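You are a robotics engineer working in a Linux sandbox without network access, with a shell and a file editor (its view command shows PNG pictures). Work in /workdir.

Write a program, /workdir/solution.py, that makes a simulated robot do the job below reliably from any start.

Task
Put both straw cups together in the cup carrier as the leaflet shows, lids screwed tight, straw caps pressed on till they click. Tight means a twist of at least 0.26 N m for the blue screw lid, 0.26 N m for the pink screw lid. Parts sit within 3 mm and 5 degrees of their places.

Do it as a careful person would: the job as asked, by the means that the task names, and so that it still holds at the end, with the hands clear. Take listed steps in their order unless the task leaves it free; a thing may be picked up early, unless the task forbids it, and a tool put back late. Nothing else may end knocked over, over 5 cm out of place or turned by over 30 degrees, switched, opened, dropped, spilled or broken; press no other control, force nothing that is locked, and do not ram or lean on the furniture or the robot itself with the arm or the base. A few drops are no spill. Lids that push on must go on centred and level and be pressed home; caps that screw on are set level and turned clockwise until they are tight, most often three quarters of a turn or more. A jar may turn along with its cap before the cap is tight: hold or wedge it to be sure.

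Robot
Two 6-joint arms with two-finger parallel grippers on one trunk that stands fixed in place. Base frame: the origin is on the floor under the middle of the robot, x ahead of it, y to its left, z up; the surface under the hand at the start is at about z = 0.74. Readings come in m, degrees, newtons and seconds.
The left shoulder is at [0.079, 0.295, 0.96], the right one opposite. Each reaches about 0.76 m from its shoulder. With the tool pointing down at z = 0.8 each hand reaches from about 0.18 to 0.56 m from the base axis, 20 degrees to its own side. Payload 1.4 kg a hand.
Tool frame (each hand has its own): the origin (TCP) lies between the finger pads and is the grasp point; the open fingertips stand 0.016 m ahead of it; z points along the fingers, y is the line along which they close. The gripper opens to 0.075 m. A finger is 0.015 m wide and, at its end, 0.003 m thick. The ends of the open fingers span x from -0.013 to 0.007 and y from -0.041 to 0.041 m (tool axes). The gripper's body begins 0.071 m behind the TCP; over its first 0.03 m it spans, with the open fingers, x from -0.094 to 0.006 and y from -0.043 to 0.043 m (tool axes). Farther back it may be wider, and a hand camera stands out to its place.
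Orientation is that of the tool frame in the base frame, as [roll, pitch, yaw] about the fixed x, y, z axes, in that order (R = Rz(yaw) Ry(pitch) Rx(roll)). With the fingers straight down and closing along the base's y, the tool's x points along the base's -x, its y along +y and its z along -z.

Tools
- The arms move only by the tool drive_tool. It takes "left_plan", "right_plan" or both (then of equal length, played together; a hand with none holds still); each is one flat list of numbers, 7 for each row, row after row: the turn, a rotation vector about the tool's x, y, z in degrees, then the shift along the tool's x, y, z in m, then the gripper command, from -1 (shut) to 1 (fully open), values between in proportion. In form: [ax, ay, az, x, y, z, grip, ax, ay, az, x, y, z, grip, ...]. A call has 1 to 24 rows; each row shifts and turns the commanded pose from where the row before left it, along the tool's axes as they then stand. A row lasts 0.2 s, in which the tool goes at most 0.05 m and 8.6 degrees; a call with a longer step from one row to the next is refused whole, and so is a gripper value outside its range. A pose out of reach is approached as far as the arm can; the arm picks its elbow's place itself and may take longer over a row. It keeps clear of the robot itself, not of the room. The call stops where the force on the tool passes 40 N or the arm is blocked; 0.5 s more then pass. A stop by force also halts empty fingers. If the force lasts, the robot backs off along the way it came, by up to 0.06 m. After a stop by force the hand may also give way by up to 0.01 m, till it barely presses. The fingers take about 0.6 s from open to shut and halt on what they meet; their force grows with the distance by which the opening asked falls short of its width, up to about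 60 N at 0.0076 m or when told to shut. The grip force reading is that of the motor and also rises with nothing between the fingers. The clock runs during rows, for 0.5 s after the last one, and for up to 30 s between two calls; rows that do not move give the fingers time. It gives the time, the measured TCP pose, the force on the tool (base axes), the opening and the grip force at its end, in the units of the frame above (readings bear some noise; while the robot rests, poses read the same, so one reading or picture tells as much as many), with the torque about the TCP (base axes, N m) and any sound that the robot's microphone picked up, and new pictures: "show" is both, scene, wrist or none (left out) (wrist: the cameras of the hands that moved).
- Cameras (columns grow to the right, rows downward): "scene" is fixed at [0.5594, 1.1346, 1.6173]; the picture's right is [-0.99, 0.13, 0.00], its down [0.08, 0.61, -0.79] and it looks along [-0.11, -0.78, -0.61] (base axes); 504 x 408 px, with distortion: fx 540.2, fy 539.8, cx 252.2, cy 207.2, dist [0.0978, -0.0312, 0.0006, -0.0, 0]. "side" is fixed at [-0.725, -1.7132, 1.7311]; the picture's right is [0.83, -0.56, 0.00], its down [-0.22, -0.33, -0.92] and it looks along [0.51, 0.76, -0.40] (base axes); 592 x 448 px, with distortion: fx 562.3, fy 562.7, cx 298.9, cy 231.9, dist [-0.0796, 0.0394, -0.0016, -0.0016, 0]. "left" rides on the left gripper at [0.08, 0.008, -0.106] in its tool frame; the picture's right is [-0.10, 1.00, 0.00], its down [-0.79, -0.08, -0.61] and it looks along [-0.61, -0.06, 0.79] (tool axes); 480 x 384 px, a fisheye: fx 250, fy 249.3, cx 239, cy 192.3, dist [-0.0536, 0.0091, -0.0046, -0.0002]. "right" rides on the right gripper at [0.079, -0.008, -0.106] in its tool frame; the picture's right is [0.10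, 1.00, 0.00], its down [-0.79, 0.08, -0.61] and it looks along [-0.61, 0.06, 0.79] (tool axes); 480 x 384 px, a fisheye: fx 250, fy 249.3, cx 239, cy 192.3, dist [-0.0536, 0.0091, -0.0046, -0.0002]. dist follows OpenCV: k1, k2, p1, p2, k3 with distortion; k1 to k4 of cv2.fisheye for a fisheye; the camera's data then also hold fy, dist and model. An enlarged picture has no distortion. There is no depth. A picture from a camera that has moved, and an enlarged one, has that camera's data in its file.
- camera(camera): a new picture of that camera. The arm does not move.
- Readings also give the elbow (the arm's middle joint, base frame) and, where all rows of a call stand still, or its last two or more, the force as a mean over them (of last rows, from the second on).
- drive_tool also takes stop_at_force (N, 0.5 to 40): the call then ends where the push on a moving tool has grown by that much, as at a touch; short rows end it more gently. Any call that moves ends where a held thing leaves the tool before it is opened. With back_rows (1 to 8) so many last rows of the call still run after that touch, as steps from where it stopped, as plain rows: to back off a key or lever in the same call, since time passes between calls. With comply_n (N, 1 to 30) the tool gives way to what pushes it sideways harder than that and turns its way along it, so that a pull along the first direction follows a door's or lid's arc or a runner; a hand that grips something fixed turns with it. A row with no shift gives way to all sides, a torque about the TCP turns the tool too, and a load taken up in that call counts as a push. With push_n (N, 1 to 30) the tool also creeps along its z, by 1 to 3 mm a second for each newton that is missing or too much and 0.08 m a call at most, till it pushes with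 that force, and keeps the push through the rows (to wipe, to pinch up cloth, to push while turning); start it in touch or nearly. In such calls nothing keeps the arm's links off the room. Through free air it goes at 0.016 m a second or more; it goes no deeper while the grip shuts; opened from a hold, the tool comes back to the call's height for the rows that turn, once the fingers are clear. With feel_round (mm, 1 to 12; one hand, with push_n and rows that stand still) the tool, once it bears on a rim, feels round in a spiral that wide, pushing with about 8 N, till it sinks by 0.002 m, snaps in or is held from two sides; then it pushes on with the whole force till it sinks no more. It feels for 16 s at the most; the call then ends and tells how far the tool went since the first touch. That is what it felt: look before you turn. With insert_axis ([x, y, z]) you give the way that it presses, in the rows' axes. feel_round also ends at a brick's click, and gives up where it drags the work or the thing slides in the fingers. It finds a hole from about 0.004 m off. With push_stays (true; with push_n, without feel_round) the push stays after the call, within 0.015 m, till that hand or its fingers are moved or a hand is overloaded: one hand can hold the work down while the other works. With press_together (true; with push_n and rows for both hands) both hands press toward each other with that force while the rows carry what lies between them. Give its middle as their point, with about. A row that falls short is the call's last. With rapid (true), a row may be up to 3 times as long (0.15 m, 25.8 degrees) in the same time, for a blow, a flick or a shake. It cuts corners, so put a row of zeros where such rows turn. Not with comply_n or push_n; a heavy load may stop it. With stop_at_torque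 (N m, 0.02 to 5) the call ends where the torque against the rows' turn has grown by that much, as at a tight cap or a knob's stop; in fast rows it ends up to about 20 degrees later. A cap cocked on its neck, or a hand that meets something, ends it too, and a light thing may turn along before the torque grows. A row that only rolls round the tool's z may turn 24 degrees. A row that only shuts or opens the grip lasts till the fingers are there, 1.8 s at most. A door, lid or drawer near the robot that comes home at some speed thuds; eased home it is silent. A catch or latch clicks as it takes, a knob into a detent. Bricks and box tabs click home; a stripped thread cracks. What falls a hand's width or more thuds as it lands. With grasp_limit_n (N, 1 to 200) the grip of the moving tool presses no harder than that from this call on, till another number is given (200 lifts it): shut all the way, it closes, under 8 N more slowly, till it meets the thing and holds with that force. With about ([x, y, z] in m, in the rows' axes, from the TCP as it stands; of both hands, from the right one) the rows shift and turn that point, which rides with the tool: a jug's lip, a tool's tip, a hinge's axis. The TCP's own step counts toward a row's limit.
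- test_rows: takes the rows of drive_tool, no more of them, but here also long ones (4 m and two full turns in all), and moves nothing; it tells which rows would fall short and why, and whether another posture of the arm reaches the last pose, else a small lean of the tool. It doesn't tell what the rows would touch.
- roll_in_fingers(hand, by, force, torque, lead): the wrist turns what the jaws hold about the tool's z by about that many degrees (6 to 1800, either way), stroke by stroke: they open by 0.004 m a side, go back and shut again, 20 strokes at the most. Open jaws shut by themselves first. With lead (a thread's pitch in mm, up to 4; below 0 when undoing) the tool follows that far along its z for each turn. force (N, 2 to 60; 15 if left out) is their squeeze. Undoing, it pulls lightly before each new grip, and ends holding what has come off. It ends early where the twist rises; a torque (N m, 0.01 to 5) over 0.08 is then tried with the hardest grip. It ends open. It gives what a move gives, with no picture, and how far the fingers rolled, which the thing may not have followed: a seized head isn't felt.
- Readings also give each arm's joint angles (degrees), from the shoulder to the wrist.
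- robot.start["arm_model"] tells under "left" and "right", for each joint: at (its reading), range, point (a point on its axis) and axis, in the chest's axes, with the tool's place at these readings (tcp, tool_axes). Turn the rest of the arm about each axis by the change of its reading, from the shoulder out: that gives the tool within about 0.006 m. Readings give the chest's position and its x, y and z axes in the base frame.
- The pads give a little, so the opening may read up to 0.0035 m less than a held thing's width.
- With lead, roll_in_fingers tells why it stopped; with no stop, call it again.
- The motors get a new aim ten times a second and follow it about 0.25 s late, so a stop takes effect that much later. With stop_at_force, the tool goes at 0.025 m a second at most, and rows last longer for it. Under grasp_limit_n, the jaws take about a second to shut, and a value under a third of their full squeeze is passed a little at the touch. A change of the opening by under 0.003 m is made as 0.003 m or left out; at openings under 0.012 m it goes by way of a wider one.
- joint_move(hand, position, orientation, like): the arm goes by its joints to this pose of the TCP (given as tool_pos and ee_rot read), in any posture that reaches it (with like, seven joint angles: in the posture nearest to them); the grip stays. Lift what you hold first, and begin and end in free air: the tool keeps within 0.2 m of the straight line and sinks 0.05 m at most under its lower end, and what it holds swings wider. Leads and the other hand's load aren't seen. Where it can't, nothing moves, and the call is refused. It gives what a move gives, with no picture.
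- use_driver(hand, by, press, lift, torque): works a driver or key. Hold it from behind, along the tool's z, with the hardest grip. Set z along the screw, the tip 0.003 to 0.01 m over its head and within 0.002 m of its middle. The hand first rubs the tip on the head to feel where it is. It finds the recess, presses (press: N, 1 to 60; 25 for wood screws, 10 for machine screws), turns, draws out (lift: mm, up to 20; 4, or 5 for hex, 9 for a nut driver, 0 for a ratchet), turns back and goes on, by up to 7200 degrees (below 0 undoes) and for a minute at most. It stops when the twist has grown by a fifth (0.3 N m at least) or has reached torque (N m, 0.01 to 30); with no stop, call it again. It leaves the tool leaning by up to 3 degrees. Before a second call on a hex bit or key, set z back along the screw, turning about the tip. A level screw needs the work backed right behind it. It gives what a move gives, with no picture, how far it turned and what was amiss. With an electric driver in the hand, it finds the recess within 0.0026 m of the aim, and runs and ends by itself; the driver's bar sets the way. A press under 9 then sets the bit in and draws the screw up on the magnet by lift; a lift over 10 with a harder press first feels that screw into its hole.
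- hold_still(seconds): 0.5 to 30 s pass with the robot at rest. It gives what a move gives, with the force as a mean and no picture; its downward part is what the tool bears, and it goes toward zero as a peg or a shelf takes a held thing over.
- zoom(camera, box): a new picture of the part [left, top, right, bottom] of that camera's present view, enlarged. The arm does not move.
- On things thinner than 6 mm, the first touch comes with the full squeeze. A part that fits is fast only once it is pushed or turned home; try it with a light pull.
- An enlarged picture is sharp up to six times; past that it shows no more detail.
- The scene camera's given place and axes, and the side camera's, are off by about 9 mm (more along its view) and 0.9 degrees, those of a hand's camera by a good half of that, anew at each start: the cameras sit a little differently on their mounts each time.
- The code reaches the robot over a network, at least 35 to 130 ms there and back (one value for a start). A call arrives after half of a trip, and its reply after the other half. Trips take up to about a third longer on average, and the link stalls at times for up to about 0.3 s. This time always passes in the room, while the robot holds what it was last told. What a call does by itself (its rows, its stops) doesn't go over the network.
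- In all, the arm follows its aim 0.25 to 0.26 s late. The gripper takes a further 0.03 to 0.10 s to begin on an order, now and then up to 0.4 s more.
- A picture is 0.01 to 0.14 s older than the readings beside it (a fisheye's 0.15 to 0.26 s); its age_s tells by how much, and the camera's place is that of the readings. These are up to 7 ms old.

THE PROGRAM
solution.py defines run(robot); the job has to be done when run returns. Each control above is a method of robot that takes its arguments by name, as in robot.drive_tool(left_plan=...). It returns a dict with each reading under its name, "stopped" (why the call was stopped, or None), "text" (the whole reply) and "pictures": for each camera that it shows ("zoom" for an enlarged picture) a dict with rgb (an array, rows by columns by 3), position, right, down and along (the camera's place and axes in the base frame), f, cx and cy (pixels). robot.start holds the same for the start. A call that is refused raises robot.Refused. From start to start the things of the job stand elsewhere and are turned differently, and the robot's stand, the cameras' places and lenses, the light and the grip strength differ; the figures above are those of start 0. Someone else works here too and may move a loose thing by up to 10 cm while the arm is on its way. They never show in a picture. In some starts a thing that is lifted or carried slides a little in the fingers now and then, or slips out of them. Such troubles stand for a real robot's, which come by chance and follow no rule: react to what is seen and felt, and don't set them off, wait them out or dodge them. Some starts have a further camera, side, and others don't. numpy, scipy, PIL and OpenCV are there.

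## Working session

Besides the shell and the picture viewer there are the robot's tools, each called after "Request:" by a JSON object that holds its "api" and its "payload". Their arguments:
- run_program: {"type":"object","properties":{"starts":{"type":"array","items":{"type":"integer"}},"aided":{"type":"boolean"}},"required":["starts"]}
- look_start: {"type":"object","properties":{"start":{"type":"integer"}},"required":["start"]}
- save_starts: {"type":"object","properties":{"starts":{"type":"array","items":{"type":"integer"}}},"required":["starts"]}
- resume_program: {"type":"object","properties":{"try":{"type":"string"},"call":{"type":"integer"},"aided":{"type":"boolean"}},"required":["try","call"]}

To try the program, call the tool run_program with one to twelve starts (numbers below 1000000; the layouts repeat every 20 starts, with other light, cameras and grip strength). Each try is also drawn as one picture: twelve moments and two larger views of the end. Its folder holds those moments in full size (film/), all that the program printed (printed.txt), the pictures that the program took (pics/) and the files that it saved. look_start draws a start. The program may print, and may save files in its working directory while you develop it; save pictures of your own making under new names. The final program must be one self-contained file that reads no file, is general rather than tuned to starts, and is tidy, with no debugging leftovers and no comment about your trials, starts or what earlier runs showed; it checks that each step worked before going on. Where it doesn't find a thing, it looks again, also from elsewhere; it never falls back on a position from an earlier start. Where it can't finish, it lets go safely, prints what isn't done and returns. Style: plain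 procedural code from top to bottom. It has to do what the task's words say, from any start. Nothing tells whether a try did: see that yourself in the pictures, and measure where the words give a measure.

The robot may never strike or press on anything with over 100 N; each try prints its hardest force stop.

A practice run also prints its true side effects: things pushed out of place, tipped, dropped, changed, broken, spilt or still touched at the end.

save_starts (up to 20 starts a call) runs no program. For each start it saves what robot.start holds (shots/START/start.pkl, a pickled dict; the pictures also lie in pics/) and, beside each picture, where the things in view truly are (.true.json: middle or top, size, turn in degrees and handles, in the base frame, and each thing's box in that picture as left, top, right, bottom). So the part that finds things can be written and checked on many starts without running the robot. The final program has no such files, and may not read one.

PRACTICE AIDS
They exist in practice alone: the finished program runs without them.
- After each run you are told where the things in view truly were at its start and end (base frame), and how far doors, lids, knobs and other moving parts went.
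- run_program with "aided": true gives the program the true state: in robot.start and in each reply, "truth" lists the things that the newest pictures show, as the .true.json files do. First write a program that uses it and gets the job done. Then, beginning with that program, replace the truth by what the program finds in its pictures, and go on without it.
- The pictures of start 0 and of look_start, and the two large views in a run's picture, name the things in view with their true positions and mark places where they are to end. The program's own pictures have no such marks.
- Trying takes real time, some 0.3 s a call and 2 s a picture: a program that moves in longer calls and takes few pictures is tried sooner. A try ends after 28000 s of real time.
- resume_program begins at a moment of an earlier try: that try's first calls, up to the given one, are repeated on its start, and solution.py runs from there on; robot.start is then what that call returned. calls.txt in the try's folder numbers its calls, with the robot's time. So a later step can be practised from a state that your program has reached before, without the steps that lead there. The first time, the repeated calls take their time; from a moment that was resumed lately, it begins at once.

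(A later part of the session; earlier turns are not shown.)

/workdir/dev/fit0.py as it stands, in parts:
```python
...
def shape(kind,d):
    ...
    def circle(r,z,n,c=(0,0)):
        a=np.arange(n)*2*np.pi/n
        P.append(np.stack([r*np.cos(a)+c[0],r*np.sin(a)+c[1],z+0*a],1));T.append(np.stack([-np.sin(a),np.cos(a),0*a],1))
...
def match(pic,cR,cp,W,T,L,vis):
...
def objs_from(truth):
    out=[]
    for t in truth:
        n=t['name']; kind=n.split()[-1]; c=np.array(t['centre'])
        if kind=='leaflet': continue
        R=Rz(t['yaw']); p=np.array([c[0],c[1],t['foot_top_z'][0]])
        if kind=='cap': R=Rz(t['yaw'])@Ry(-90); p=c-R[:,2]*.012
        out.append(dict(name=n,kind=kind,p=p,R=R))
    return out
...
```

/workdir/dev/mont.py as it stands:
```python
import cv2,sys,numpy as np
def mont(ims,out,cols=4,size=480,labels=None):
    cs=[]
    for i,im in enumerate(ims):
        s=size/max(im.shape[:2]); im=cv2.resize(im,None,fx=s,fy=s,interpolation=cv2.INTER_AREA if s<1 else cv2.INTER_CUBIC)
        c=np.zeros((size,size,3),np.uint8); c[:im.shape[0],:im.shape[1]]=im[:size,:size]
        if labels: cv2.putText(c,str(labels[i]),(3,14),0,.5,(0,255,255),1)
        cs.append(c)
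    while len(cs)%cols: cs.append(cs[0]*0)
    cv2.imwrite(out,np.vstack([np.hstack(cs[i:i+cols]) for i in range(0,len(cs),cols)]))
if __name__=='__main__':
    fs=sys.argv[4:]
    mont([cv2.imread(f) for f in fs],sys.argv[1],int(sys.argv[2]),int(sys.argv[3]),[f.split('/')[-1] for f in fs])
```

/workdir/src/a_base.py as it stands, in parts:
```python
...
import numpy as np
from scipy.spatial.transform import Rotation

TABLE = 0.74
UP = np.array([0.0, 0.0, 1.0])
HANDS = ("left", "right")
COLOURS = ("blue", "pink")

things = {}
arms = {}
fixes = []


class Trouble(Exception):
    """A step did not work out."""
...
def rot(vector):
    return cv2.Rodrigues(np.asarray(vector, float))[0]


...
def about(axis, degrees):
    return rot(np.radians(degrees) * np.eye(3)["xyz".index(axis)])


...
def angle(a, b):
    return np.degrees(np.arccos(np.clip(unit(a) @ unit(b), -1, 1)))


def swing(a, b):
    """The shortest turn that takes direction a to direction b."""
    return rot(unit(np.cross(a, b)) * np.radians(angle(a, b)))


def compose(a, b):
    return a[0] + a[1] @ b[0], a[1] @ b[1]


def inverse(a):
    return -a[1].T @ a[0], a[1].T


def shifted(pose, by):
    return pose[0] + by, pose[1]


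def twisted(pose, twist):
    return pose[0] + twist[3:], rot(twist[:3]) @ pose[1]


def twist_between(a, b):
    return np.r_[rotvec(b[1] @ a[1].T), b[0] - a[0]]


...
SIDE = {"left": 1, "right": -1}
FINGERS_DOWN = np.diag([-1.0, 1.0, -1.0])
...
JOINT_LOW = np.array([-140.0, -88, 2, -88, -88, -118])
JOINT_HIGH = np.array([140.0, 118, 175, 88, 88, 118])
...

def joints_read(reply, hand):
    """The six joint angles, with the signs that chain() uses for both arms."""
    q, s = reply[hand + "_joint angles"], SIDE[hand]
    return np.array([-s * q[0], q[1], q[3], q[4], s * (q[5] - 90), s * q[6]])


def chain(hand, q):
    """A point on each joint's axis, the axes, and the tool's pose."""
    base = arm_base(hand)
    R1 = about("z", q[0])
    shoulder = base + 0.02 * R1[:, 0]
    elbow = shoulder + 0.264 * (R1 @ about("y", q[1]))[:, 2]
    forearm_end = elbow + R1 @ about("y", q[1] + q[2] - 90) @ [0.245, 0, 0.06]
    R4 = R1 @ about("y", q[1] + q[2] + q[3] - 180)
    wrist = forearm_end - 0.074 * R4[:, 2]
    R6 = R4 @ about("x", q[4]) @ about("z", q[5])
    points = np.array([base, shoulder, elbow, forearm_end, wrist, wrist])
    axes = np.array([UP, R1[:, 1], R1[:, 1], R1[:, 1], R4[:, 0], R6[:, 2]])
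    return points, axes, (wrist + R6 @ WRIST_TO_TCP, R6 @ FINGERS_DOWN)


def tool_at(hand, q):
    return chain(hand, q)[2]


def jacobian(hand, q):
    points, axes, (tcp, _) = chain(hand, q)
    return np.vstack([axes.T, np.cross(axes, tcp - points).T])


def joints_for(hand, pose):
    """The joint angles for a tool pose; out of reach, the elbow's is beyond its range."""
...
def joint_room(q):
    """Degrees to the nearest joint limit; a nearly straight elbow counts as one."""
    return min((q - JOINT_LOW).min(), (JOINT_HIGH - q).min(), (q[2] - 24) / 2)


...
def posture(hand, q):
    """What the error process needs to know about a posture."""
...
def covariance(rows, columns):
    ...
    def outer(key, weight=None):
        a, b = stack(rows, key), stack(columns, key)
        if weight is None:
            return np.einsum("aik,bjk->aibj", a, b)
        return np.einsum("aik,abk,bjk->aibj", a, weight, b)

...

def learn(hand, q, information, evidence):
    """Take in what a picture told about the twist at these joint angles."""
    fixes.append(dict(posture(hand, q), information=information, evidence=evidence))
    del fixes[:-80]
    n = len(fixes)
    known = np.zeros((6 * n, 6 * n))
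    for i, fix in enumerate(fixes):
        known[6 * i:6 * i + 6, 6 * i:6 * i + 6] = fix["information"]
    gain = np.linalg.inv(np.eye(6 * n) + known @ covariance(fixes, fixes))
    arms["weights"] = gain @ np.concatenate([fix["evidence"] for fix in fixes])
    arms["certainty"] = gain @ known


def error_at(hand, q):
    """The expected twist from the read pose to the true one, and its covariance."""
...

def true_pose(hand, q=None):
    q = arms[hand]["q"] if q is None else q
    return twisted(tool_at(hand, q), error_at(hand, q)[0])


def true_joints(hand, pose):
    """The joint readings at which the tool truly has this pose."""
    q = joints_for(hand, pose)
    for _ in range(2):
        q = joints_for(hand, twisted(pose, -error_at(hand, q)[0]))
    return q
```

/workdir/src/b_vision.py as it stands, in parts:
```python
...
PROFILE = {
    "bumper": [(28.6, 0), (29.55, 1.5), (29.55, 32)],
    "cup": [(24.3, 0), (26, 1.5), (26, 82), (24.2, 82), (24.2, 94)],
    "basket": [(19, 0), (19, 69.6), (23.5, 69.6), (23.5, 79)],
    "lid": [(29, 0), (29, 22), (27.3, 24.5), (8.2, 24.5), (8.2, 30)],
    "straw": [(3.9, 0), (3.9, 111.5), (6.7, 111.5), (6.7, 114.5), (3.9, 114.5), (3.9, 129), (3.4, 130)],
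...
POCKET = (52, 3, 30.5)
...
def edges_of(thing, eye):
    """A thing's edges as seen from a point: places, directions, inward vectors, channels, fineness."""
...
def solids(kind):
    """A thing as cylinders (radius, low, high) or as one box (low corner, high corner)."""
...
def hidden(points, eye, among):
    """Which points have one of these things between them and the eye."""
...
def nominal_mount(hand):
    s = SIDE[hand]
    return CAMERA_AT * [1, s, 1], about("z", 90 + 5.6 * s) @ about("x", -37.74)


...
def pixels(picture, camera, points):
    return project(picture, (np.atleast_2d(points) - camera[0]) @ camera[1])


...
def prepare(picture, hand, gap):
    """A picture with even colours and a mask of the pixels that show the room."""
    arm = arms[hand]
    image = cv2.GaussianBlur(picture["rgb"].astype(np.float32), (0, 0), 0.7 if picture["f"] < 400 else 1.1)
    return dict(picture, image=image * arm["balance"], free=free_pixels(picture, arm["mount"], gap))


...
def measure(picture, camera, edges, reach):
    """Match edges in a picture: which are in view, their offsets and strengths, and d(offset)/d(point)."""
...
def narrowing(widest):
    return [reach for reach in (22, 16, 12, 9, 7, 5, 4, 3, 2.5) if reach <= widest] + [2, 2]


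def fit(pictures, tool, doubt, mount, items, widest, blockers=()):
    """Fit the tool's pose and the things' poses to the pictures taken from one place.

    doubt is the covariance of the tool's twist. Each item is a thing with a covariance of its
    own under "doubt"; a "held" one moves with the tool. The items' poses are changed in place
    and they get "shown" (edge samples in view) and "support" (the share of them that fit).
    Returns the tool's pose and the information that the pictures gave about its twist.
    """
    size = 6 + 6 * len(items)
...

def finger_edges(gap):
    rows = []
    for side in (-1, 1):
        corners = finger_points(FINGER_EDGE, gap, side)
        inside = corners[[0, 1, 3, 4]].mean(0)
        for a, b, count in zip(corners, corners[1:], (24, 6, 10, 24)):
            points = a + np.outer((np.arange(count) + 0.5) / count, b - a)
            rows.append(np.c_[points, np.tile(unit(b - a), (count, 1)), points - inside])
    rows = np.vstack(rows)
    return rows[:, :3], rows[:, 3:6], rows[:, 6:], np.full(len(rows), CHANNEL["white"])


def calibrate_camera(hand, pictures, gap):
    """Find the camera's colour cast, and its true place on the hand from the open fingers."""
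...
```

```bash
cd /workdir && python3 - <<'EOF'
s=open('src/a_base.py').read()
s=s.replace('''things = {}
arms = {}
fixes = []
''','''things = {}
arms = {}
errors = {}
''')
a=s.index('def joints_read'); b=s.index('def chain')
s=s[:a]+s[b:]
a=s.index('def learn'); b=s.index('def true_pose')
s=s[:a]+'''def learn(view, information):
    """Take in the tool pose that was fitted to a view, with the information it carries."""
    hand, q = view["hand"], view["q"]
    expected, doubt = error_at(hand, q)
    twist = twist_between(tool_at(hand, q), view["tool"])
    evidence = information @ twist + np.linalg.solve(doubt, twist - expected)
    fixes = errors.get("fixes", [])[-79:] + [dict(view["posture"], information=information, evidence=evidence)]
    known = block_diag(*[fix["information"] for fix in fixes])
    gain = np.linalg.inv(np.eye(len(known)) + known @ covariance(fixes, fixes))
    errors.update(fixes=fixes, weights=gain @ np.concatenate([fix["evidence"] for fix in fixes]), certainty=gain @ known)


def errors_at(postures):
    """The expected twists from the read poses to the true ones, and their covariance."""
    prior = covariance(postures, postures)
    if not errors:
        return np.zeros((len(postures), 6)), prior
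    link = covariance(postures, errors["fixes"])
    return (link @ errors["weights"]).reshape(-1, 6), prior - link @ errors["certainty"] @ link.T


'''+s[b:]
s=s.replace('''    hand, q = view["hand"], view["q"]
    expected, doubt = error_at(hand, q)
    twist = twist_between(tool_at(hand, q), view["tool"])
''','''    (expected,), doubt = errors_at([view["posture"]])
    twist = twist_between(view["read"], view["tool"])
''')
s=s.replace('error_at(hand, q)[0])\n\n\ndef true_joints','errors_at([posture(hand, q)])[0][0])\n\n\ndef true_joints').replace('-error_at(hand, q)[0]))','-errors_at([posture(hand, q)])[0][0]))')
s=s.replace('from scipy.spatial.transform','from scipy.linalg import block_diag\nfrom scipy.spatial.transform')
open('src/a_base.py','w').write(s)

s=open('src/b_vision.py').read()
a=s.index('def fit('); b=s.index('def finger_edges')
s=s[:a]+'''def match(view, items, blockers, reach):
    """All matches of the items' edges in a view: points, owners, offsets, strengths and slopes."""
    camera = compose(view["tool"], view["mount"])
    parts = [edges_of(item, camera[0]) for item in items]
    owner = np.concatenate([np.full(len(part[0]), i) for i, part in enumerate(parts)])
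    *edges, fine = (np.concatenate(column) for column in zip(*parts))
    use = ~hidden(edges[0], camera[0], [*items, *blockers]) & (~fine | (reach <= 3))
    edges, owner, found = [column[use] for column in edges], owner[use], []
    for picture in view["pictures"]:
        zoom = max(1, picture["f"] / 250) ** (0.9 if reach > 3 else 0.6)
        seen, offset, strength, slope = measure(picture, camera, edges, reach * zoom)
        found.append((edges[0][seen], owner[seen], offset / zoom, strength, slope / zoom))
    return [np.concatenate(column) for column in zip(*found)]


def fit(views, doubt, items, widest, blockers=()):
    """Fit the views' tool poses and the items' poses to the pictures, in place.

    doubt is the covariance of the tools' twists. Each item is a thing with a covariance of its
    own under "doubt"; a "held" one moves with the tool. The items get "shown" (edge samples in
    each view) and "fitting" (those of them that fit). Returns the covariance after the fit.
    """
    first = 6 * len(views)
    prior = block_diag(*[np.linalg.inv(block + 1e-12 * np.eye(len(block)))
                         for block in [doubt] + [item["doubt"] for item in items]])
    riding = np.array([bool(item.get("held")) for item in items])
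    total = np.zeros(len(prior))
    for reach in narrowing(widest):
        pivots = np.array([item["pose"][0] + item["pose"][1][:, 2] * item.get("pivot", 0) for item in items])
        rows = []
        for v, view in enumerate(views):
            points, owner, offset, strength, slope = match(view, items, blockers, reach)
            J = np.zeros((len(points), len(prior)))
            J[:, 6 * v:6 * v + 6] = -np.c_[np.cross(points - view["tool"][0], slope), slope] * ~riding[owner, None]
            J[np.arange(len(points))[:, None], first + 6 * owner[:, None] + np.arange(6)] = np.c_[
                np.cross(points - pivots[owner], slope), slope]
            noise = (0.2 + 0.04 * reach) ** 2 + (0.0001 * np.linalg.norm(slope, axis=1)) ** 2
            crowd = np.maximum(1, np.bincount(owner, minlength=len(items))[owner] / 30)
            rows.append((J, offset, strength / noise / crowd, owner * len(views) + v))
        J, offset, weight, group = (np.concatenate(column) for column in zip(*rows))
        step = np.zeros(len(prior))
        for width in (1, 0.6, 0.4, 0.3, 0.3):
            robust = weight / (1 + ((offset - J @ step) / (width * reach)) ** 2) ** 2
            information = J.T @ (J * robust[:, None]) + prior
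            step = np.linalg.solve(information, J.T @ (robust * offset) - prior @ total)
        total += step
        before = views[0]["tool"]
        for view, twist in zip(views, step.reshape(-1, 6)):
            view["tool"] = twisted(view["tool"], twist)
        for item, pivot, twist, rides in zip(items, pivots, step[first:].reshape(-1, 6), riding):
            turn = rot(twist[:3])
            item["pose"] = pivot + twist[3:] + turn @ (item["pose"][0] - pivot), turn @ item["pose"][1]
            if rides:
                item["pose"] = compose(views[0]["tool"], compose(inverse(before), item["pose"]))
    fitting = (weight > 0) & (abs(offset - J @ step) < 1)
    for key, which in (("shown", group), ("fitting", group[fitting])):
        for item, counts in zip(items, np.bincount(which, minlength=len(items) * len(views)).reshape(len(items), -1)):
            item[key] = counts
    return np.linalg.inv(information)


def support(item):
    return item["fitting"].sum() / max(1, item["shown"].sum())


'''+s[b:]
open('src/b_vision.py','w').write(s)
EOF
cat > src/c_motion.py <<'EOF'
# ---------------------------------------------------------------- room for the arms

ROBOT_PLATE = (np.array([-0.2, -0.5, 0.8]), np.array([0.175, 0.5, 0.895]))
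BODY = np.array([(x, y, -86, 18) for x in (-77, -44, -11) for y in (-36, -12, 12, 36)]
                + [(-44, 0, z, 33) for z in (-115, -145)]
                + [(15, 0, -114, 14), (45, 0, -114, 12), (87, 0, -116, 23)]) / 1000
FINGER = np.array([(x, thick / 2, z, thick / 2)
                   for z, thick in ((14, 3), (7, 4), (0, 5), (-8, 7), (-16, 9), (-26, 15), (-38, 22), (-54, 28))
                   for x in np.linspace(7 - thick / 2, 0.87 * z - 18 + thick / 2, 4)]) / 1000


def placed(spheres, pose):
    return np.c_[spheres[:, :3] @ pose[1].T + pose[0], spheres[:, 3]]


def arm_spheres(hand, q, gap):
    """Spheres (x, y, z, radius) that fill the arm, and those that fill its fingers."""
    points, axes, tool = chain(hand, q)
    links = np.vstack([np.linspace(points[2], points[3], 6), points[4], points[4] + 0.05 * axes[4]])
    finger = FINGER + [0, gap / 2, 0, 0]
    return (np.vstack([np.c_[links, np.full(len(links), 0.036)], placed(BODY, tool)]),
            placed(np.vstack([finger, finger * [1, -1, 1, 1]]), tool))


def part_spheres(kind):
    spheres = []
    for radius, low, high in solids(kind):
        for z in np.linspace(low, high, 2 + int((high - low) / 0.015)):
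            turns = np.linspace(0, 2 * np.pi, 12 if radius > 0.01 else 3, endpoint=False)
            spheres += [(radius * np.cos(turn), radius * np.sin(turn), z, 0) for turn in turns]
    return np.array(spheres)


def obstacles(hand, leave_out=()):
    """All that a hand may hit, as rounded boxes: middles, axes, half sizes, radii, and the other arm."""
    boxes = [("robot", np.mean(ROBOT_PLATE, 0), np.eye(3), np.diff(ROBOT_PLATE, axis=0)[0] / 2, 0)]
    for name, thing in things.items():
        if name not in leave_out and not thing.get("held"):
            p, R = thing["pose"]
            for solid in solids(thing["kind"]):
                radius, low, high = (solid[0], solid[1] * UP, solid[2] * UP) if len(solid) == 3 else (0, *solid)
                boxes.append((name, p + R @ (low + high) / 2, R, (high - low) / 2, radius))
    world = dict(zip(("names", "middle", "axes", "half", "radius"), map(np.array, zip(*boxes))))
    other = other_hand(hand)
    world["arm"] = arm_spheres(other, joints_for(other, true_pose(other)), arms[other]["gap"])
    return world


def distances(spheres, world):
    """The distance of the spheres from each of the boxes."""
    beyond = np.maximum(abs((spheres[:, :3] - world["middle"][:, None]) @ world["axes"]) - world["half"][:, None], 0)
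    across = np.maximum(np.hypot(beyond[..., 0], beyond[..., 1]) - world["radius"][:, None], 0)
    return (np.hypot(across, beyond[..., 2]) - spheres[:, 3]).min(1)


def clearance(hand, q, gap, world, touching=None, load=None):
    """How far the arm and its load keep from everything; the fingers may be at the things in touching."""
    body, fingers = arm_spheres(hand, q, gap)
    if load is not None:
        fingers = np.vstack([fingers, placed(load, tool_at(hand, q))])
    gaps = [distances(body, world).min(), (body[:, 2] - body[:, 3]).min() - TABLE]
    if touching is None:
        gaps += [distances(fingers, world).min(), (fingers[:, 2] - fingers[:, 3]).min() - TABLE]
    else:
        gaps.append(distances(fingers, world)[~np.isin(world["names"], touching)].min())
    own, other = np.vstack([body, fingers[::3]]), np.vstack([world["arm"][0], world["arm"][1][::3]])
    return min(*gaps, (cdist(own[:, :3], other[:, :3]) - own[:, 3:] - other[:, 3]).min())


def raised(hand, q, lift):
    """The joints for the tool so much higher, tipped outward as far as the reach needs."""
    p, R = tool_at(hand, q)
    for tip in range(0, 60, 6):
        higher = joints_for(hand, (p + lift * UP, rot(-np.radians(tip) * about("z", q[0])[:, 1]) @ R))
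        if joint_room(higher) > min(3, joint_room(q) - 0.1):
            return higher
    return q


def dense(corners, degrees=2.5):
    path = [corners[0]]
    for a, b in zip(corners, corners[1:]):
        path += list(np.linspace(a, b, 2 + int(abs(b - a).max() / degrees))[1:])
    return np.array(path)


def route(hand, goal):
    """A path of joint angles to a pose, over whatever stands between."""
    start, end, gap = joints_for(hand, true_pose(hand)), joints_for(hand, goal), arms[hand]["gap"]
    world, held = obstacles(hand), held_by(hand)
    load = placed(part_spheres(things[held]["kind"]), things[held]["in_hand"]) if held else None
    ends = [(tool_at(hand, q)[0], clearance(hand, q, gap, world, load=load) - 0.003) for q in (start, end)]
    lifts = (0, 0.04, 0.08, 0.13, 0.19)
    best, best_margin = None, -0.015
    for first, second in sorted(((a, b) for a in lifts for b in lifts), key=sum):
        path, margin = dense([start, raised(hand, start, first), raised(hand, end, second), end]), 1
        for q in path:
            wanted = min(0.03, *(room + 0.25 * np.linalg.norm((tool_at(hand, q)[0] - p)[:2]) for p, room in ends))
            margin = min(margin, clearance(hand, q, gap, world, load=load) - wanted)
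            if margin <= best_margin:
                break
        else:
            best, best_margin = path, margin
            if margin >= 0:
                break
    if best is None:
        raise Trouble(f"no free way for the {hand} hand")
    return best


# ---------------------------------------------------------------- moving
# Each joint is a spring with friction. Its command is set ahead of the wanted angle by the lag
# that friction causes, and by the deflection that gives a wanted force.

STIFFNESS = np.radians([80, 80, 80, 10, 10, 10])
FRICTION = np.array([0.3, 0.89, 0.51, 0.45, 0.44, 0.43])
FRICTION_ONSET = np.array([0.15, 0.05, 0.07, 0.11, 0.11, 0.08])
SAG = np.array([0, -0.24, 0, -0.07, 0, 0])
WIDE_OPEN = 0.075
PARKED = np.array([40.0, -5, 100, 70, 0, 0])


def other_hand(hand):
    return HANDS[1 - HANDS.index(hand)]


def held_by(hand):
    return next((name for name, thing in things.items() if thing.get("held") == hand), None)


def joints_read(reply, hand):
    turn = Rotation.from_euler("xyz", reply[hand + "_ee_rot"], degrees=True)
    return joints_for(hand, (np.array(reply[hand + "_tool_pos"]), turn.as_matrix()))


def note(reply):
    for hand, arm in arms.items():
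        q = joints_read(reply, hand)
        arm.update(q=q, travel=arm["travel"] + abs(q - arm["q"]), gap=reply[hand + "_finger_gap"],
                   force=np.array(reply[hand + "_ft_force"]), torque=np.array(reply[hand + "_torque"]))


def send(robot, aims, still=1, **options):
    """Command each hand through its list of joint angles. Returns the replies' texts."""
    plans, count, text = {}, max(map(len, aims.values())) + still, ""
    for hand, path in aims.items():
        arm, rows = arms[hand], []
        for aim in path:
            step = twist_between(tool_at(hand, arm["aim"]), tool_at(hand, aim))
            pose = tool_at(hand, arm["aim"])
            parts = 1 + int(max(np.degrees(np.linalg.norm(step[:3])) / 8.5, np.linalg.norm(step[3:]) / 0.049))
            for _ in range(parts):
                rows.append([*np.degrees(step[:3] @ pose[1]) / parts, *step[3:] @ pose[1] / parts, arm["grip"]])
                pose = twisted(pose, step / parts)
            arm["aim"] = aim
        plans[hand], count = rows, max(count, len(rows) + still)
    for hand, rows in plans.items():
        rows += [[0] * 6 + [arms[hand]["grip"]]] * (count - len(rows))
    for i in range(0, count, 24):
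        reply = robot.drive_tool(**{hand + "_plan": np.ravel(rows[i:i + 24]).tolist() for hand, rows in plans.items()},
                                 **options)
        note(reply)
        text += reply["text"]
        if reply["stopped"]:
            for hand in aims:
                arms[hand].update(aim=arms[hand]["q"] + SAG, lag=np.zeros(6))
            raise Trouble(reply["stopped"])
    return text


def paced(hand, path, speed):
    """Points on a path of joint angles, one for each row, with a gentle start and end."""
    poses = [tool_at(hand, q) for q in path]
    steps = np.array([twist_between(a, b) for a, b in zip(poses, poses[1:])])
    rows = np.maximum(np.degrees(np.linalg.norm(steps[:, :3], axis=1)) / 7.5, np.linalg.norm(steps[:, 3:], axis=1) / speed / 0.2)
    along = np.r_[0, np.cumsum(rows + 1e-9)]
    count = int(along[-1] + 2.3) if along[-1] > 0.5 else 1
    pace = np.cumsum(np.minimum(1, 0.4 * np.minimum(np.arange(1, count + 1), np.arange(count, 0, -1))))
    return np.array([np.interp(pace / pace[-1] * along[-1], along, column) for column in np.transpose(path)]).T


def follow(robot, paths, speed=0.22, still=1, **options):
    """Move freely along paths of joint angles, which are meant as those of an arm without errors."""
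    aims, starts = {}, {}
    for hand, path in paths.items():
        arm, aims[hand] = arms[hand], []
        starts[hand] = before = arm["q"]
        for point in paced(hand, path, speed):
            q = true_joints(hand, tool_at(hand, point))
            arm["lag"] = arm["lag"] + (np.sign(q - before) * FRICTION - arm["lag"]) * (1 - np.exp(-abs(q - before) / FRICTION_ONSET))
            aims[hand].append(np.clip(q + arm["lag"] + SAG, JOINT_LOW, JOINT_HIGH))
            before = q
    return send(robot, aims, still, **options), starts


def settle_lag(hand, start):
    """After a free move, bring the believed command into line with where the arm has got to."""
    arm = arms[hand]
    trust = np.exp(-abs(arm["q"] - start) / 1.5)
    seen = np.clip(arm["aim"] - arm["q"] - SAG, -1.2 * FRICTION, 1.2 * FRICTION)
    arm["lag"] = trust * seen + (1 - trust) * arm["lag"]
    arm["aim"] = arm["q"] + arm["lag"] + SAG


def line(hand, goal):
    start = true_pose(hand)
    twist = twist_between(start, goal)
    count = 2 + int(np.linalg.norm(twist[3:]) / 0.01 + np.linalg.norm(twist[:3]) / 0.05)
    path = [joints_for(hand, twisted(start, share * twist)) for share in np.linspace(0, 1, count)]
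    if min(map(joint_room, path[1:])) < -1:
        raise Trouble(f"out of the {hand} hand's reach")
    return path


def move_freely(robot, paths, speed=0.22, still=1):
    _, starts = follow(robot, paths, speed, still)
    for hand, start in starts.items():
        settle_lag(hand, start)


def move(robot, hand, goal, speed=0.1, still=1):
    """Move straight to a pose through free air."""
    move_freely(robot, {hand: line(hand, goal)}, speed, still)


def travel(robot, hand, goal):
    """Go to a pose over the things on the table."""
    move_freely(robot, {hand: route(hand, goal)}, still=2)


def park(robot, hand):
    parked = tool_at(hand, PARKED * [SIDE[hand], 1, 1, 1, 1, 1])
    if np.linalg.norm(true_pose(hand)[0] - parked[0]) > 0.04:
        travel(robot, hand, parked)


def set_gap(robot, hand, gap, rows=3):
    arms[hand]["grip"] = float(np.clip(2 * gap / WIDE_OPEN - 1, -1, 1))
    send(robot, {hand: []}, rows)


def shut(robot, hand, force):
    arms[hand]["grip"] = -1.0
    send(robot, {hand: []}, 5, grasp_limit_n=force)


def aim_for(hand, pose, force=0, torque=(0, 0, 0)):
    """The command that makes the tool, resting at a pose, push down with a force and exert a torque."""
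    q = true_joints(hand, pose)
    lever = PINCH * pose[1][:, 2]
    push = -force * UP if np.isscalar(force) else np.array(force)
    return q + SAG + jacobian(hand, q).T @ np.r_[torque + np.cross(lever, push), push] / STIFFNESS


EOF
sed -i 's/^from scipy.spatial.transform import Rotation/from scipy.spatial.distance import cdist\nfrom scipy.spatial.transform import Rotation/' src/a_base.py
cat > src/d_look.py <<'EOF'
# ---------------------------------------------------------------- keeping the map up to date

def doubt_of(turn, shift, axes=np.eye(3)):
    """A covariance from spreads in degrees about, and millimetres along, some axes."""
    spread = np.kron(np.eye(2), axes) * np.r_[np.radians(turn), np.array(shift) / 1000]
    return spread @ spread.T


def upright(thing):
    return thing["pose"][1][2, 2] > 0.7


def freedom(thing, shift, turn=0.3):
    """The covariance of a thing that may have slid by so many millimetres on what bears it."""
    kind = thing["kind"]
    lean = 0.8 if kind == "straw" and upright(thing) else 0
    if kind in PROFILE and upright(thing):
        turn = 0
    return doubt_of([lean, lean, turn], [shift, shift, 0.4 if thing.get("on") else 0.05])


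def take_view(robot, hand, spots=()):
    """The hand camera's picture, with enlargements of spots given as (point, radius)."""
    arm = arms[hand]
    pictures = [robot.camera(camera=hand)["pictures"][hand]]
    camera = compose(true_pose(hand), arm["mount"])
    height, width = pictures[0]["rgb"].shape[:2]
    for point, radius in spots:
        u, v = pixels(pictures[0], camera, point)[0]
        half = np.clip(pictures[0]["f"] * radius / np.linalg.norm(point - camera[0]), 40, 110)
        box = [int(np.clip(value, 0, limit)) for value, limit in
               ((u - half, width), (v - half, height), (u + half, width), (v + half, height))]
        if min(box[2] - box[0], box[3] - box[1]) > 45:
            pictures.append(robot.zoom(camera=hand, box=box)["pictures"]["zoom"])
    return dict(hand=hand, posture=posture(hand, arm["q"]), read=tool_at(hand, arm["q"]), gap=arm["gap"], raw=pictures)


def made_ready(view):
    """A view with its pictures prepared and its tool pose as expected; also that pose's covariance."""
    hand = view["hand"]
    if "pictures" not in view:
        view.update(pictures=[prepare(picture, hand, view["gap"]) for picture in view["raw"]], mount=arms[hand]["mount"])
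    (twist,), doubt = errors_at([view["posture"]])
    view["tool"] = twisted(view["read"], twist)
    return doubt


def trial_items(view, names):
    """Copies of things to be fitted; a held one may have turned or slid between the fingers."""
    items = []
    for name in names:
        item = dict(things[name], name=name)
        if item.get("held") == view["hand"]:
            loose = item["loose"]
            item.update(pose=compose(view["tool"], item["in_hand"]), pivot=PINCH_HEIGHT[item["kind"]],
                        doubt=doubt_of(loose * np.array([0.4, 1.5, 0.4]), loose * np.array([1, 0.4, 1]), view["tool"][1]))
            along = np.outer(item["pose"][1][:, 2], item["pose"][1][:, 2])
            across = block_diag(np.eye(3) - along, np.eye(3))
            item["doubt"] = across @ item["doubt"] @ across
        else:
            item.update(held=None, doubt=item["doubt"] + freedom(item, 0.3, 0.1))
        items.append(item)
    return items


def take_in(view):
    """Correct the map and the arm's errors from a view. Returns the names of things that are not where they were."""
    missing, widest = [], 7
    for _ in range(3):
        doubt = made_ready(view)
        items = trial_items(view, [name for name in things if name not in missing])
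        after = fit([view], doubt, items, widest)
        gone = [item["name"] for item in items if item["shown"][0] >= 24 and support(item) < 0.3]
        if not gone:
            break
        if sum(item["fitting"][0] for item in items) < 0.4 * sum(item["shown"][0] for item in items) and widest == 7:
            widest = 16
        else:
            missing += gone
    learn(view, np.linalg.inv(after[:6, :6]) - np.linalg.inv(doubt))
    view["seen"] = {}
    for i, item in enumerate(items, 1):
        thing = things[item["name"]]
        if item["shown"][0] >= 10 and support(item) >= 0.3:
            view["seen"][item["name"]] = item["fitting"][0]
            thing["pose"] = item["pose"]
            if item["held"]:
                thing.update(in_hand=compose(inverse(view["tool"]), item["pose"]), loose=1)
            else:
                thing["doubt"] = after[6 * i:6 * i + 6, 6 * i:6 * i + 6]
    view["items"] = items
    return missing


def look(robot, hand, *spots):
    view = take_view(robot, hand, spots)
    view["missing"] = take_in(view)
    return view


EOF
cat > src/f_plan.py <<'EOF'
# ---------------------------------------------------------------- choosing grasps
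# A part is pinched across its axis, a little ahead of the TCP. Tilt is the angle between the
# fingers and that axis, spin the turn about it.

PINCH = 0.009
PINCH_HEIGHT = {"bumper": 0.025, "cup": 0.066, "basket": 0.074, "lid": 0.012, "straw": 0.1245, "cap": 0.011}
WIDTH = {"bumper": 0.059, "cup": 0.052, "basket": 0.047, "lid": 0.058, "straw": 0.008, "cap": 0.018}
GRIP_FORCE = {"bumper": 25, "cup": 30, "basket": 25, "lid": 30, "straw": 25, "cap": 25}
# How high a part's foot sits over that of the part it goes on, and how far above that it meets the opening.
SEAT = {"bumper": 0.004, "cup": 0.003, "basket": 0.0244, "lid": 0.082, "straw": -0.055, "cap": 0.115}
ENTRY = {"bumper": 0.0126, "cup": 0.029, "basket": 0.0696, "lid": 0.0215, "straw": 0.085, "cap": 0.015}
HOVER = {"bumper": 0.04, "cup": 0.06, "basket": 0.04, "lid": 0.05, "straw": 0.04, "cap": 0.04}


def axis_frame(pose):
    """A round part's pose with a spin that depends on its axis alone."""
    p, R = pose
    if R[2, 2] > 0.7:
        return p, swing(UP, R[:, 2])
    return p, about("z", np.degrees(np.arctan2(R[1, 2], R[0, 2]))) @ about("y", angle(R[:, 2], UP))


def grasp_pose(pose, kind, tilt, spin):
    p, R = axis_frame(pose)
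    tool = R @ about("z", spin) @ about("y", -tilt) @ FINGERS_DOWN
    return p + PINCH_HEIGHT[kind] * R[:, 2] - PINCH * tool[:, 2], tool


def opening(kind):
    return min(WIDE_OPEN, WIDTH[kind] + 0.028)


def stack_under(name):
    """The names of a thing and of all that bears it."""
    return [name] + stack_under(things[name]["on"]) if name else []


def strain(hand, poses, gap, world, touching):
    """What speaks against a hand's passing through some poses; infinite where it can't."""
    joints = [joints_for(hand, pose) for pose in poses]
    room = min(map(joint_room, joints))
    if room < 4:
        return np.inf
    free = 1000 * min(clearance(hand, q, gap, world, touching) for q in joints)
    if free < 4:
        return np.inf
    return max(0, 14 - room) ** 2 / 25 + max(0, 24 - free) ** 2 / 40 + (joints[0][4] / 45) ** 2 + (joints[0][5] / 100) ** 2


def best_spin(hand, kind, pose, tilt, lifts, gap, world, touching, watch):
    """The cheapest spin for gripping a part at a pose, and its cost; the camera should see the watched point."""
    best = np.inf, 0
    others = [thing for name, thing in things.items() if name not in touching and not thing.get("held")]
    for spin in range(-180, 180, 15) if pose[1][2, 2] > 0.7 else (0, 180):
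        tool = grasp_pose(pose, kind, tilt, spin)
        cost = strain(hand, [shifted(tool, lift * UP) for lift in lifts], gap, world, touching)
        if cost < best[0]:
            eye = compose(shifted(tool, lifts[1] * UP), arms[hand]["mount"])[0]
            best = min(best, (cost + 6 * hidden(watch[None], eye, others)[0], spin))
    return best


def plan_transfer(name, seat, base, start=None, hands=HANDS):
    """The cheapest way for one hand to take a part and set it at a seat on a base: a dict, or None."""
    part, best = things[name], None
    kind, start = part["kind"], start or part["pose"]
    entry = ENTRY[kind] if base else 0
    tilts = range(-20, 55, 5) if start[1][2, 2] > 0.7 else [*range(-70, -35, 5), *range(55, 140, 5)]
    for hand in hands:
        world = obstacles(hand, [name])
        for tilt in tilts:
            pick, spin = best_spin(hand, kind, start, tilt, (0, HOVER[kind], HOVER[kind] / 2), opening(kind), world,
                                   stack_under(name), start[0] + start[1][:, 2] * PINCH_HEIGHT[kind])
            cost = pick + ((tilt - 12) / 22 if tilt in range(-20, 55) else (tilt - 75) / 40) ** 2
            if cost < (best["cost"] if best else np.inf):
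                place, place_spin = best_spin(hand, kind, seat, tilt, (0, entry + 0.02, entry / 2), WIDTH[kind] + 0.014,
                                              world, [name] + stack_under(base), seat[0] + entry * UP)
                if cost + place < (best["cost"] if best else np.inf):
                    best = dict(hand=hand, tilt=tilt, spin=spin, place_spin=place_spin, cost=cost + place)
    return best


def seat_of(name, base):
    """The pose that a part has when it is home on its base."""
    kind, (p, R) = things[name]["kind"], things[base]["pose"]
    if kind == "bumper":
        across = POCKET[0] * (-1 if things[name]["colour"] == "blue" else 1)
        p = p + R @ [across / 1000, POCKET[1] / 1000, 0]
    R = swing(UP, R[:, 2])
    return p + SEAT[kind] * R[:, 2], R


EOF
cat > dev/load.py <<'EOF'
import sys,glob,pickle,json,time
sys.path.insert(0,'/workdir/dev')
for _f in sorted(glob.glob('/workdir/src/*.py')): exec(compile(open(_f).read(),_f,'exec'))
from mont import mont
exec(open('/workdir/dev/common.py').read())
def truth_of(start):
    seen={}
    for f in glob.glob(f'/workdir/shots/{start%20}/pics/*.true.json'):
        for t in json.load(open(f))['things']: seen[(t['name'],tuple(t['centre']))]=t
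    return from_truth([seen[k] for k in sorted(seen)])
EOF
cat > dev/common.py <<'EOF'
np.set_printoptions(precision=2,suppress=True,linewidth=170,legacy='1.25')
def init_arms(r):
    errors.clear();things.clear()
    for h in HANDS:
        q=joints_read(r,h)
        arms[h]=dict(q=q,aim=q+SAG,lag=np.zeros(6),travel=np.zeros(6),mount=nominal_mount(h),balance=np.ones(3,np.float32),gap=.075,grip=1.)
def from_truth(truth):
    out={}
    for t in truth:
        n=t['name']; kind=n.split()[-1]; c=np.array(t['centre'])
        if kind not in (*PROFILE,'carrier','stand','leaflet'): continue
        col=n.split()[0] if n[:4] in COLOURS else 'wood' if kind=='stand' else 'white'
        R=about('z',t['yaw']); p=np.array([c[0],c[1],t['foot_top_z'][0]])
        if kind=='cap' and t['tilt']>45: R=R@about('y',-90); p=c-R[:,2]*.012
        if kind=='leaflet': p=p+R@[0,-.0965,0]; R=R@about('x',60)
        if kind=='stand': R=R
        name=f'{col} {kind}' if col in COLOURS else kind
        if kind=='basket': name='basket 2' if 'basket 1' in out else 'basket 1'
        out[name]=dict(kind=kind,colour=col,pose=(p,R),on='stand' if kind=='straw' else None)
        out[name]['doubt']=freedom(out[name],.5,.5)
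    if 'stand' not in out:
        for t in out.values(): t['on']=None
    return out
def draw(pic,camera,items,sc=2):
    im=cv2.resize(pic['rgb'][:,:,::-1],None,fx=sc,fy=sc,interpolation=cv2.INTER_CUBIC)
    for o in items:
        W=edges_of(o,camera[0])[0]; ok=~hidden(W,camera[0],items)&((W-camera[0])@camera[1][:,2]>.02)
        for u in pixels(pic,camera,W[ok]):
            if 0<=u[0]<pic['rgb'].shape[1]-1 and 0<=u[1]<pic['rgb'].shape[0]-1 and ('free' not in pic or pic['free'][int(u[1]+.5),int(u[0]+.5)]): cv2.circle(im,tuple(np.round(((u+.5)*sc-.5)*16).astype(int)),14,(0,255,255) if o.get('held') else (0,255,0),-1,cv2.LINE_AA,4)
    return im
EOF
cat > dev/t18.py <<'EOF'
exec(open('/workdir/dev/load.py').read())
S=pickle.load(open('shots/5/start.pkl','rb'))
for st in range(20):
    init_arms(S)
    for h in HANDS: arms[h]['q']=PARKED*[SIDE[h],1,1,1,1,1]
    things.update(truth_of(st)); t0=time.time()
    if 'stand' in things and 'leaflet' not in things:
        p=things['stand']['pose'][0]; things['leaflet']=dict(kind='leaflet',colour='white',on=None,pose=(np.array([p[0]+.07,p[1],.74]),about('z',-90)@about('x',60)))
    base={c:'carrier' for c in COLOURS}; out=[]
    for kind in ('bumper','cup','basket','lid','straw','cap'):
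        for c in COLOURS:
            names=[f'{c} {kind}'] if kind!='basket' else [n for n in things if n.startswith('basket') and not things[n]['on']]
            plans=[(plan_transfer(n,seat_of(n,base[c]),base[c]),n) for n in names]
            pl,n=min(plans,key=lambda x:x[0]['cost'] if x[0] else 1e9)
            out.append(f"{kind[:2]}:"+(f"{pl['hand'][0]}{pl['tilt']}/{pl['cost']:.0f}" if pl else 'NONE'))
            things[n]['pose']=seat_of(n,base[c]); things[n]['on']=base[c]; base[c]=n
    print(st,' '.join(out),'%.1fs'%(time.time()-t0))
EOF
python3 dev/t18.py
```

```text
0 bu:l20/0 bu:r20/0 cu:l25/0 cu:l10/0 ba:r15/0 ba:l25/0 li:l30/1 li:r10/0 st:l40/2 st:r40/2 ca:NONE ca:l-50/12 4.1s
1 bu:l10/0 bu:r25/0 cu:l10/0 cu:r20/0 ba:l15/0 ba:r25/0 li:l30/1 li:r20/1 st:l40/2 st:r40/2 ca:l-50/12 ca:r-50/13 4.2s
2 bu:r5/0 bu:r10/0 cu:r35/1 cu:r10/0 ba:r10/0 ba:r40/2 li:l20/0 li:r15/0 st:r35/1 st:r35/1 ca:NONE ca:r-70/22 4.9s
3 bu:l15/0 bu:l20/0 cu:l50/7 cu:r50/9 ba:l25/0 ba:NONE li:l25/0 li:l35/1 st:l40/2 st:l50/3 ca:NONE ca:r95/1 5.4s
4 bu:NONE bu:r10/0 cu:l10/0 cu:r10/0 ba:r10/0 ba:NONE li:l10/0 li:r10/0 st:r15/0 st:r15/0 ca:l75/0 ca:r85/14 5.6s
5 bu:r10/0 bu:r15/0 cu:r-5/1 cu:r10/0 ba:r10/0 ba:l50/3 li:l30/1 li:r10/0 st:r25/0 st:r20/0 ca:NONE ca:NONE 5.5s
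6 bu:l10/0 bu:r5/0 cu:r45/5 cu:r15/0 ba:r10/0 ba:r10/0 li:l20/0 li:r25/0 st:r20/0 st:r20/0 ca:l-45/17 ca:r55/4 5.7s
7 bu:l-15/3 bu:r10/0 cu:l10/0 cu:r20/0 ba:r10/0 ba:l25/0 li:l10/0 li:r10/0 st:l25/0 st:r30/1 ca:NONE ca:NONE 5.7s
8 bu:l10/0 bu:r10/0 cu:l10/0 cu:r30/1 ba:l10/0 ba:r25/0 li:l10/0 li:r10/0 st:l30/1 st:l35/2 ca:l75/1 ca:r65/2 5.3s
9 bu:r-10/2 bu:r10/0 cu:l15/0 cu:r25/0 ba:r10/0 ba:l30/1 li:l20/0 li:r35/1 st:r45/3 st:r35/1 ca:l90/6 ca:r60/1 4.6s
10 bu:l10/0 bu:l10/0 cu:l45/2 cu:l20/0 ba:l20/0 ba:r30/1 li:l10/0 li:NONE st:l35/2 st:r40/2 ca:l85/0 ca:r80/1 5.3s
11 bu:l45/2 bu:r40/3 cu:l45/2 cu:r25/0 ba:l10/0 ba:r30/1 li:l20/0 li:r25/0 st:r50/7 st:r45/3 ca:NONE ca:r-55/15 3.8s
12 bu:r10/0 bu:r10/0 cu:l40/7 cu:r10/0 ba:l20/0 ba:r30/1 li:r15/0 li:r10/0 st:r15/0 st:r15/0 ca:l-50/12 ca:NONE 5.3s
13 bu:l15/0 bu:r15/0 cu:l50/3 cu:r10/0 ba:r10/0 ba:r25/0 li:l20/0 li:r20/0 st:l50/3 st:r45/3 ca:NONE ca:r60/2 4.6s
14 bu:r10/0 bu:r10/0 cu:l20/0 cu:r30/1 ba:r15/0 ba:r40/2 li:r10/0 li:r10/0 st:r30/1 st:r25/0 ca:NONE ca:r90/3 5.4s
15 bu:l10/0 bu:l15/0 cu:l10/0 cu:r25/1 ba:NONE ba:NONE li:l10/0 li:NONE st:l35/1 st:l35/2 ca:NONE ca:r80/0 4.3s
16 bu:l10/0 bu:r10/0 cu:l25/1 cu:r20/0 ba:l20/0 ba:r15/0 li:l15/0 li:r10/0 st:r35/1 st:r30/1 ca:r90/1 ca:r-50/13 5.9s
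17 bu:l30/1 bu:r10/0 cu:l10/0 cu:r10/0 ba:r10/0 ba:l25/0 li:l10/0 li:NONE st:r35/1 st:r30/1 ca:l90/5 ca:r85/4 5.4s
18 bu:l10/0 bu:r10/0 cu:r20/0 cu:r10/0 ba:l20/0 ba:r15/0 li:l30/1 li:r10/0 st:r35/1 st:r25/0 ca:l-50/12 ca:r-50/12 5.3s
19 bu:l-10/2 bu:r15/0 cu:l15/0 cu:r10/0 ba:r35/1 ba:l35/1 li:l20/1 li:r10/0 st:r35/1 st:r25/1 ca:l80/1 ca:r-50/12 5.3s
```

```bash
cd /workdir && cat > src/g_skills.py <<'EOF'
# ---------------------------------------------------------------- picking and setting

def pinch_point(tool):
    return tool[0] + PINCH * tool[1][:, 2]


def point_on(thing, height):
    return thing["pose"][0] + height * thing["pose"][1][:, 2]


def reach(robot, hand, goal, speed=0.1, within=0.001):
    """Move to a pose through free air, and again while the readings say that it was missed."""
    for _ in range(3):
        move(robot, hand, goal, speed)
        if np.linalg.norm(pinch_point(true_pose(hand)) - pinch_point(goal)) < within:
            break


def holding(hand, kind):
    return abs(arms[hand]["gap"] - WIDTH[kind] + 0.001) < 0.005


def let_go(name):
    part = things[name]
    part["pose"] = axis_frame(compose(true_pose(part["held"]), part["in_hand"]))
    part["held"] = None
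    part["doubt"] = freedom(part, 2, 6)


def pick(robot, name, plan):
    """Grip a part as planned and lift it clear."""
    part, hand = things[name], plan["hand"]
    kind = part["kind"]

    def grasp():
        return grasp_pose(part["pose"], kind, plan["tilt"], plan["spin"])

    park(robot, other_hand(hand))
    arms[hand]["grip"] = 2 * opening(kind) / WIDE_OPEN - 1
    travel(robot, hand, shifted(grasp(), HOVER[kind] * UP))
    spot = point_on(part, PINCH_HEIGHT[kind]), 0.05
    if name not in look(robot, hand, spot)["seen"]:
        raise Trouble(f"the {name} is not where it was")
    if np.linalg.norm((true_pose(hand)[0] - grasp()[0])[:2]) > 0.003:
        move(robot, hand, shifted(grasp(), HOVER[kind] * UP))
    reach(robot, hand, shifted(grasp(), 0.003 * UP), within=0.003)
    if name not in look(robot, hand)["seen"]:
        raise Trouble(f"the {name} is not between the fingers")
    reach(robot, hand, grasp())
    shut(robot, hand, GRIP_FORCE[kind])
    trace("gripped", name, arms[hand]["gap"], 1000 * (true_pose(hand)[0] - grasp()[0]))
    if not holding(hand, kind):
        raise Trouble(f"the fingers missed the {name}")
    in_hand = compose(inverse(true_pose(hand)), part["pose"])
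    centring = (in_hand[0] + PINCH_HEIGHT[kind] * in_hand[1][:, 2]) * [0, -1, 0]
    in_hand = compose((centring, np.eye(3)), in_hand)
    part.update(held=hand, in_hand=in_hand, loose=2, on=None)
    move(robot, hand, shifted(true_pose(hand), (0.045 if kind == "straw" else 0.03) * UP), 0.06)


def tool_for(name, pose, like):
    """The tool pose, turned much like another, that puts a held part at a pose."""
    p, R = things[name]["in_hand"]
    turned = swing(like[1] @ R[:, 2], pose[1][:, 2]) @ like[1]
    return pose[0] - turned @ p, turned


def part_offset(name, pose):
    """Where a held part's foot is from a pose, and its lean against it."""
    p, R = compose(true_pose(things[name]["held"]), things[name]["in_hand"])
    return p - pose[0], angle(R[:, 2], pose[1][:, 2])


def align(robot, name, base, like, height):
    """Bring a held part to a height over its seat, looking at both until they line up."""
    part = things[name]
    hand, kind = part["held"], part["kind"]
    for _ in range(6):
        seat = seat_of(name, base)
        view = look(robot, hand, (seat[0] + ENTRY[kind] * UP, 0.5 * WIDTH[kind] + 0.018))
        if name not in view["seen"] or not holding(hand, kind):
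            raise Trouble(f"the {name} is no longer in the fingers")
        over = shifted(seat_of(name, base), height * UP)
        miss, lean = part_offset(name, over)
        trace("align", name, 1000 * miss, round(lean, 1), "in hand", 1000 * part["in_hand"][0], view["missing"])
        if np.hypot(*miss[:2]) < 0.0008 and abs(miss[2]) < 0.002 and lean < 1.5:
            return
        if np.hypot(*miss[:2]) > 0.004 and miss[2] > 0.004:
            move(robot, hand, shifted(tool_for(name, over, like), miss[2] * UP))
        reach(robot, hand, tool_for(name, over, like), 0.05, 0.0007)


def press(robot, hand, pose, force, rows=4, still=2, torque=(0, 0, 0)):
    """Change the push on something that holds the tool at a pose."""
    aims = np.linspace(arms[hand]["aim"], aim_for(hand, pose, force, torque), rows + 1)[1:]
    return send(robot, {hand: aims}, still)


def unload(robot, hand, rows=3):
    press(robot, hand, true_pose(hand), 0, rows, 1)
    arms[hand]["lag"] = np.clip(arms[hand]["aim"] - arms[hand]["q"] - SAG, -FRICTION, FRICTION)


def withdraw(robot, name, lift=0.035):
    """Open the fingers a little and take them up and away from a part."""
    hand = things[name]["held"]
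    let_go(name)
    set_gap(robot, hand, WIDTH[things[name]["kind"]] + 0.014)
    move(robot, hand, shifted(true_pose(hand), lift * UP), 0.08)


EOF
cat > dev/hook.py <<'EOF'
import pickle,time,re,os
exec(open('/workdir/dev/common.py').read())
DEV=dict(n=0,t=0,log=[],truth=[],views=[],t0=time.time())
def trace(*a): print(f"[{DEV['n']} {DEV['t']:.0f}s]",*a)
class Spy:
    def __init__(s,robot): s.r=robot; s.start=robot.start; s.Refused=robot.Refused
    def __getattr__(s,name):
        def call(**kw):
            r=getattr(s.r,name)(**kw); DEV['n']+=1; DEV['t']=r.get('time_s',DEV['t'])
            if r.get('truth') and r.get('pictures'): DEV['truth']=r['truth']
            first=r['text'].split('\n')
            extra=[l for l in first if not re.match(r'(time_s|left|right|chest|[\d.]+ times)',l) and l.strip()]
            if extra and name not in('camera','zoom'): trace('   TEXT',' | '.join(extra)[:300])
            DEV['log'].append((DEV['n'],name,{k:v for k,v in r.items() if k not in('pictures','truth')},{h:arms[h]['aim'].copy() for h in arms}))
            return r
        return call
def save_state(tag):
    trace('STATE',tag); pickle.dump(dict(things=things,arms=arms,errors=errors,n=DEV['n']),open(f'state_{DEV["n"]}.pkl','wb'))
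def load_state(path):
    s=pickle.load(open(path,'rb')); things.update(s['things']); arms.update(s['arms']); errors.update(s['errors']); DEV['n']=s['n']
_take_in=take_in
def take_in(view):
    before={k:t['pose'] for k,t in things.items()}; expect=twisted(view['read'],errors_at([view['posture']])[0][0])
    state=pickle.dumps(dict(things=things,arms=arms,errors=errors))
    m=_take_in(view); cam=compose(view['tool'],view['mount'])
    ims=[draw(p,cam,view['items'],1 if i else 1.25) for i,p in enumerate(view['pictures'])]
    cv2.imwrite(f'look_{DEV["n"]:03d}.jpg',np.hstack([cv2.resize(i,(int(i.shape[1]*480/i.shape[0]),480)) for i in ims]))
    if os.environ.get('KEEP','1')=='1':
        pickle.dump((state,{k:v for k,v in view.items() if k not in('pictures','items')},DEV['truth']),open(f'view_{DEV["n"]:03d}.pkl','wb'))
    d=twist_between(expect,view['tool'])
    trace('  look',view['hand'][0],'innov',np.r_[np.degrees(d[:3]),1000*d[3:]].round(1),' '.join(f"{i['name'].replace('blue ','b').replace('pink ','p').replace('basket ','bk')}:{i['shown'][0]}/{support(i):.1f}" for i in view['items'] if i['shown'][0]>=20),'MISSING %s'%m if m else '')
    return m
def truth(*names):
    for t in DEV['truth']:
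        if any(n in t['name'] for n in names): trace('     truth',t['name'],t['centre'],t['foot_top_z'],'yaw',t['yaw'],'tilt',t['tilt'])
def aided_start(robot):
    init_arms(robot.start); things.update(from_truth(robot.start['truth']))
    for h in HANDS:
        raw=robot.start['pictures'][h]; trace('calib',calibrate_camera(h,[raw],.075))
        view=dict(hand=h,posture=posture(h,arms[h]['q']),read=tool_at(h,arms[h]['q']),gap=.075,raw=[raw])
        doubt=made_ready(view); items=trial_items(view,list(things)); after=fit([view],doubt,items,22)
        learn(view,np.linalg.inv(after[:6,:6])-np.linalg.inv(doubt)); take_in(view)
def guarded(f):
    def run(robot):
        robot=Spy(robot)
        try: f(robot)
        finally:
            pickle.dump(DEV['log'],open('log.pkl','wb')); trace('real',round(time.time()-DEV['t0']))
    return run
EOF
cat > dev/e4.py <<'EOF'
def state(hand,name,seat,tag):
    m,lean=part_offset(name,seat); trace(tag,1000*m,round(lean,1),'F',arms[hand]['force'],'T',arms[hand]['torque'],'gap',arms[hand]['gap'])
def put(robot,name,base,forces):
    kind=things[name]['kind']
    plan=plan_transfer(name,seat_of(name,base),base,hands=['right']); trace(name,plan); hand=plan['hand']
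    pick(robot,name,plan)
    like=grasp_pose(seat_of(name,base),kind,plan['tilt'],plan['place_spin'])
    travel(robot,hand,tool_for(name,shifted(seat_of(name,base),(ENTRY[kind]+.015)*UP),like))
    align(robot,name,base,like,ENTRY[kind]+.004); truth(name.split()[0]+' '+kind if kind!='basket' else kind)
    save_state('aligned '+name)
    seat=seat_of(name,base)
    for h in (ENTRY[kind]-.006,0):
        follow(robot,{hand:line(hand,tool_for(name,shifted(seat,h*UP),like))},.04); state(hand,name,seat,f'down to {h:.3f}')
    for f in forces:
        press(robot,hand,true_pose(hand),f); state(hand,name,seat,f'press {f}')
    unload(robot,hand); state(hand,name,seat,'unloaded')
    look(robot,hand); truth(name.split()[0]+' '+kind if kind!='basket' else kind)
    things[name]['on']=base
    withdraw(robot,name); look(robot,hand,(seat[0]+.02*UP,.06)); truth(name.split()[0]+' '+kind if kind!='basket' else kind,'carrier')
    trace('final',1000*(things[name]['pose'][0]-seat[0])); save_state('placed '+name)
@guarded
def run(robot):
    aided_start(robot)
    put(robot,'pink bumper','carrier',(4,12))
    put(robot,'pink cup','pink bumper',(4,12))
    put(robot,'basket 1','pink cup',(4,))
EOF
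cat > dev/mk.sh <<'EOF'
#!/bin/bash
cd /workdir; cat src/*.py dev/hook.py $1 > solution.py; python3 -m py_compile solution.py
EOF
chmod +x dev/mk.sh; dev/mk.sh dev/e4.py
```

```text
(no output)
```

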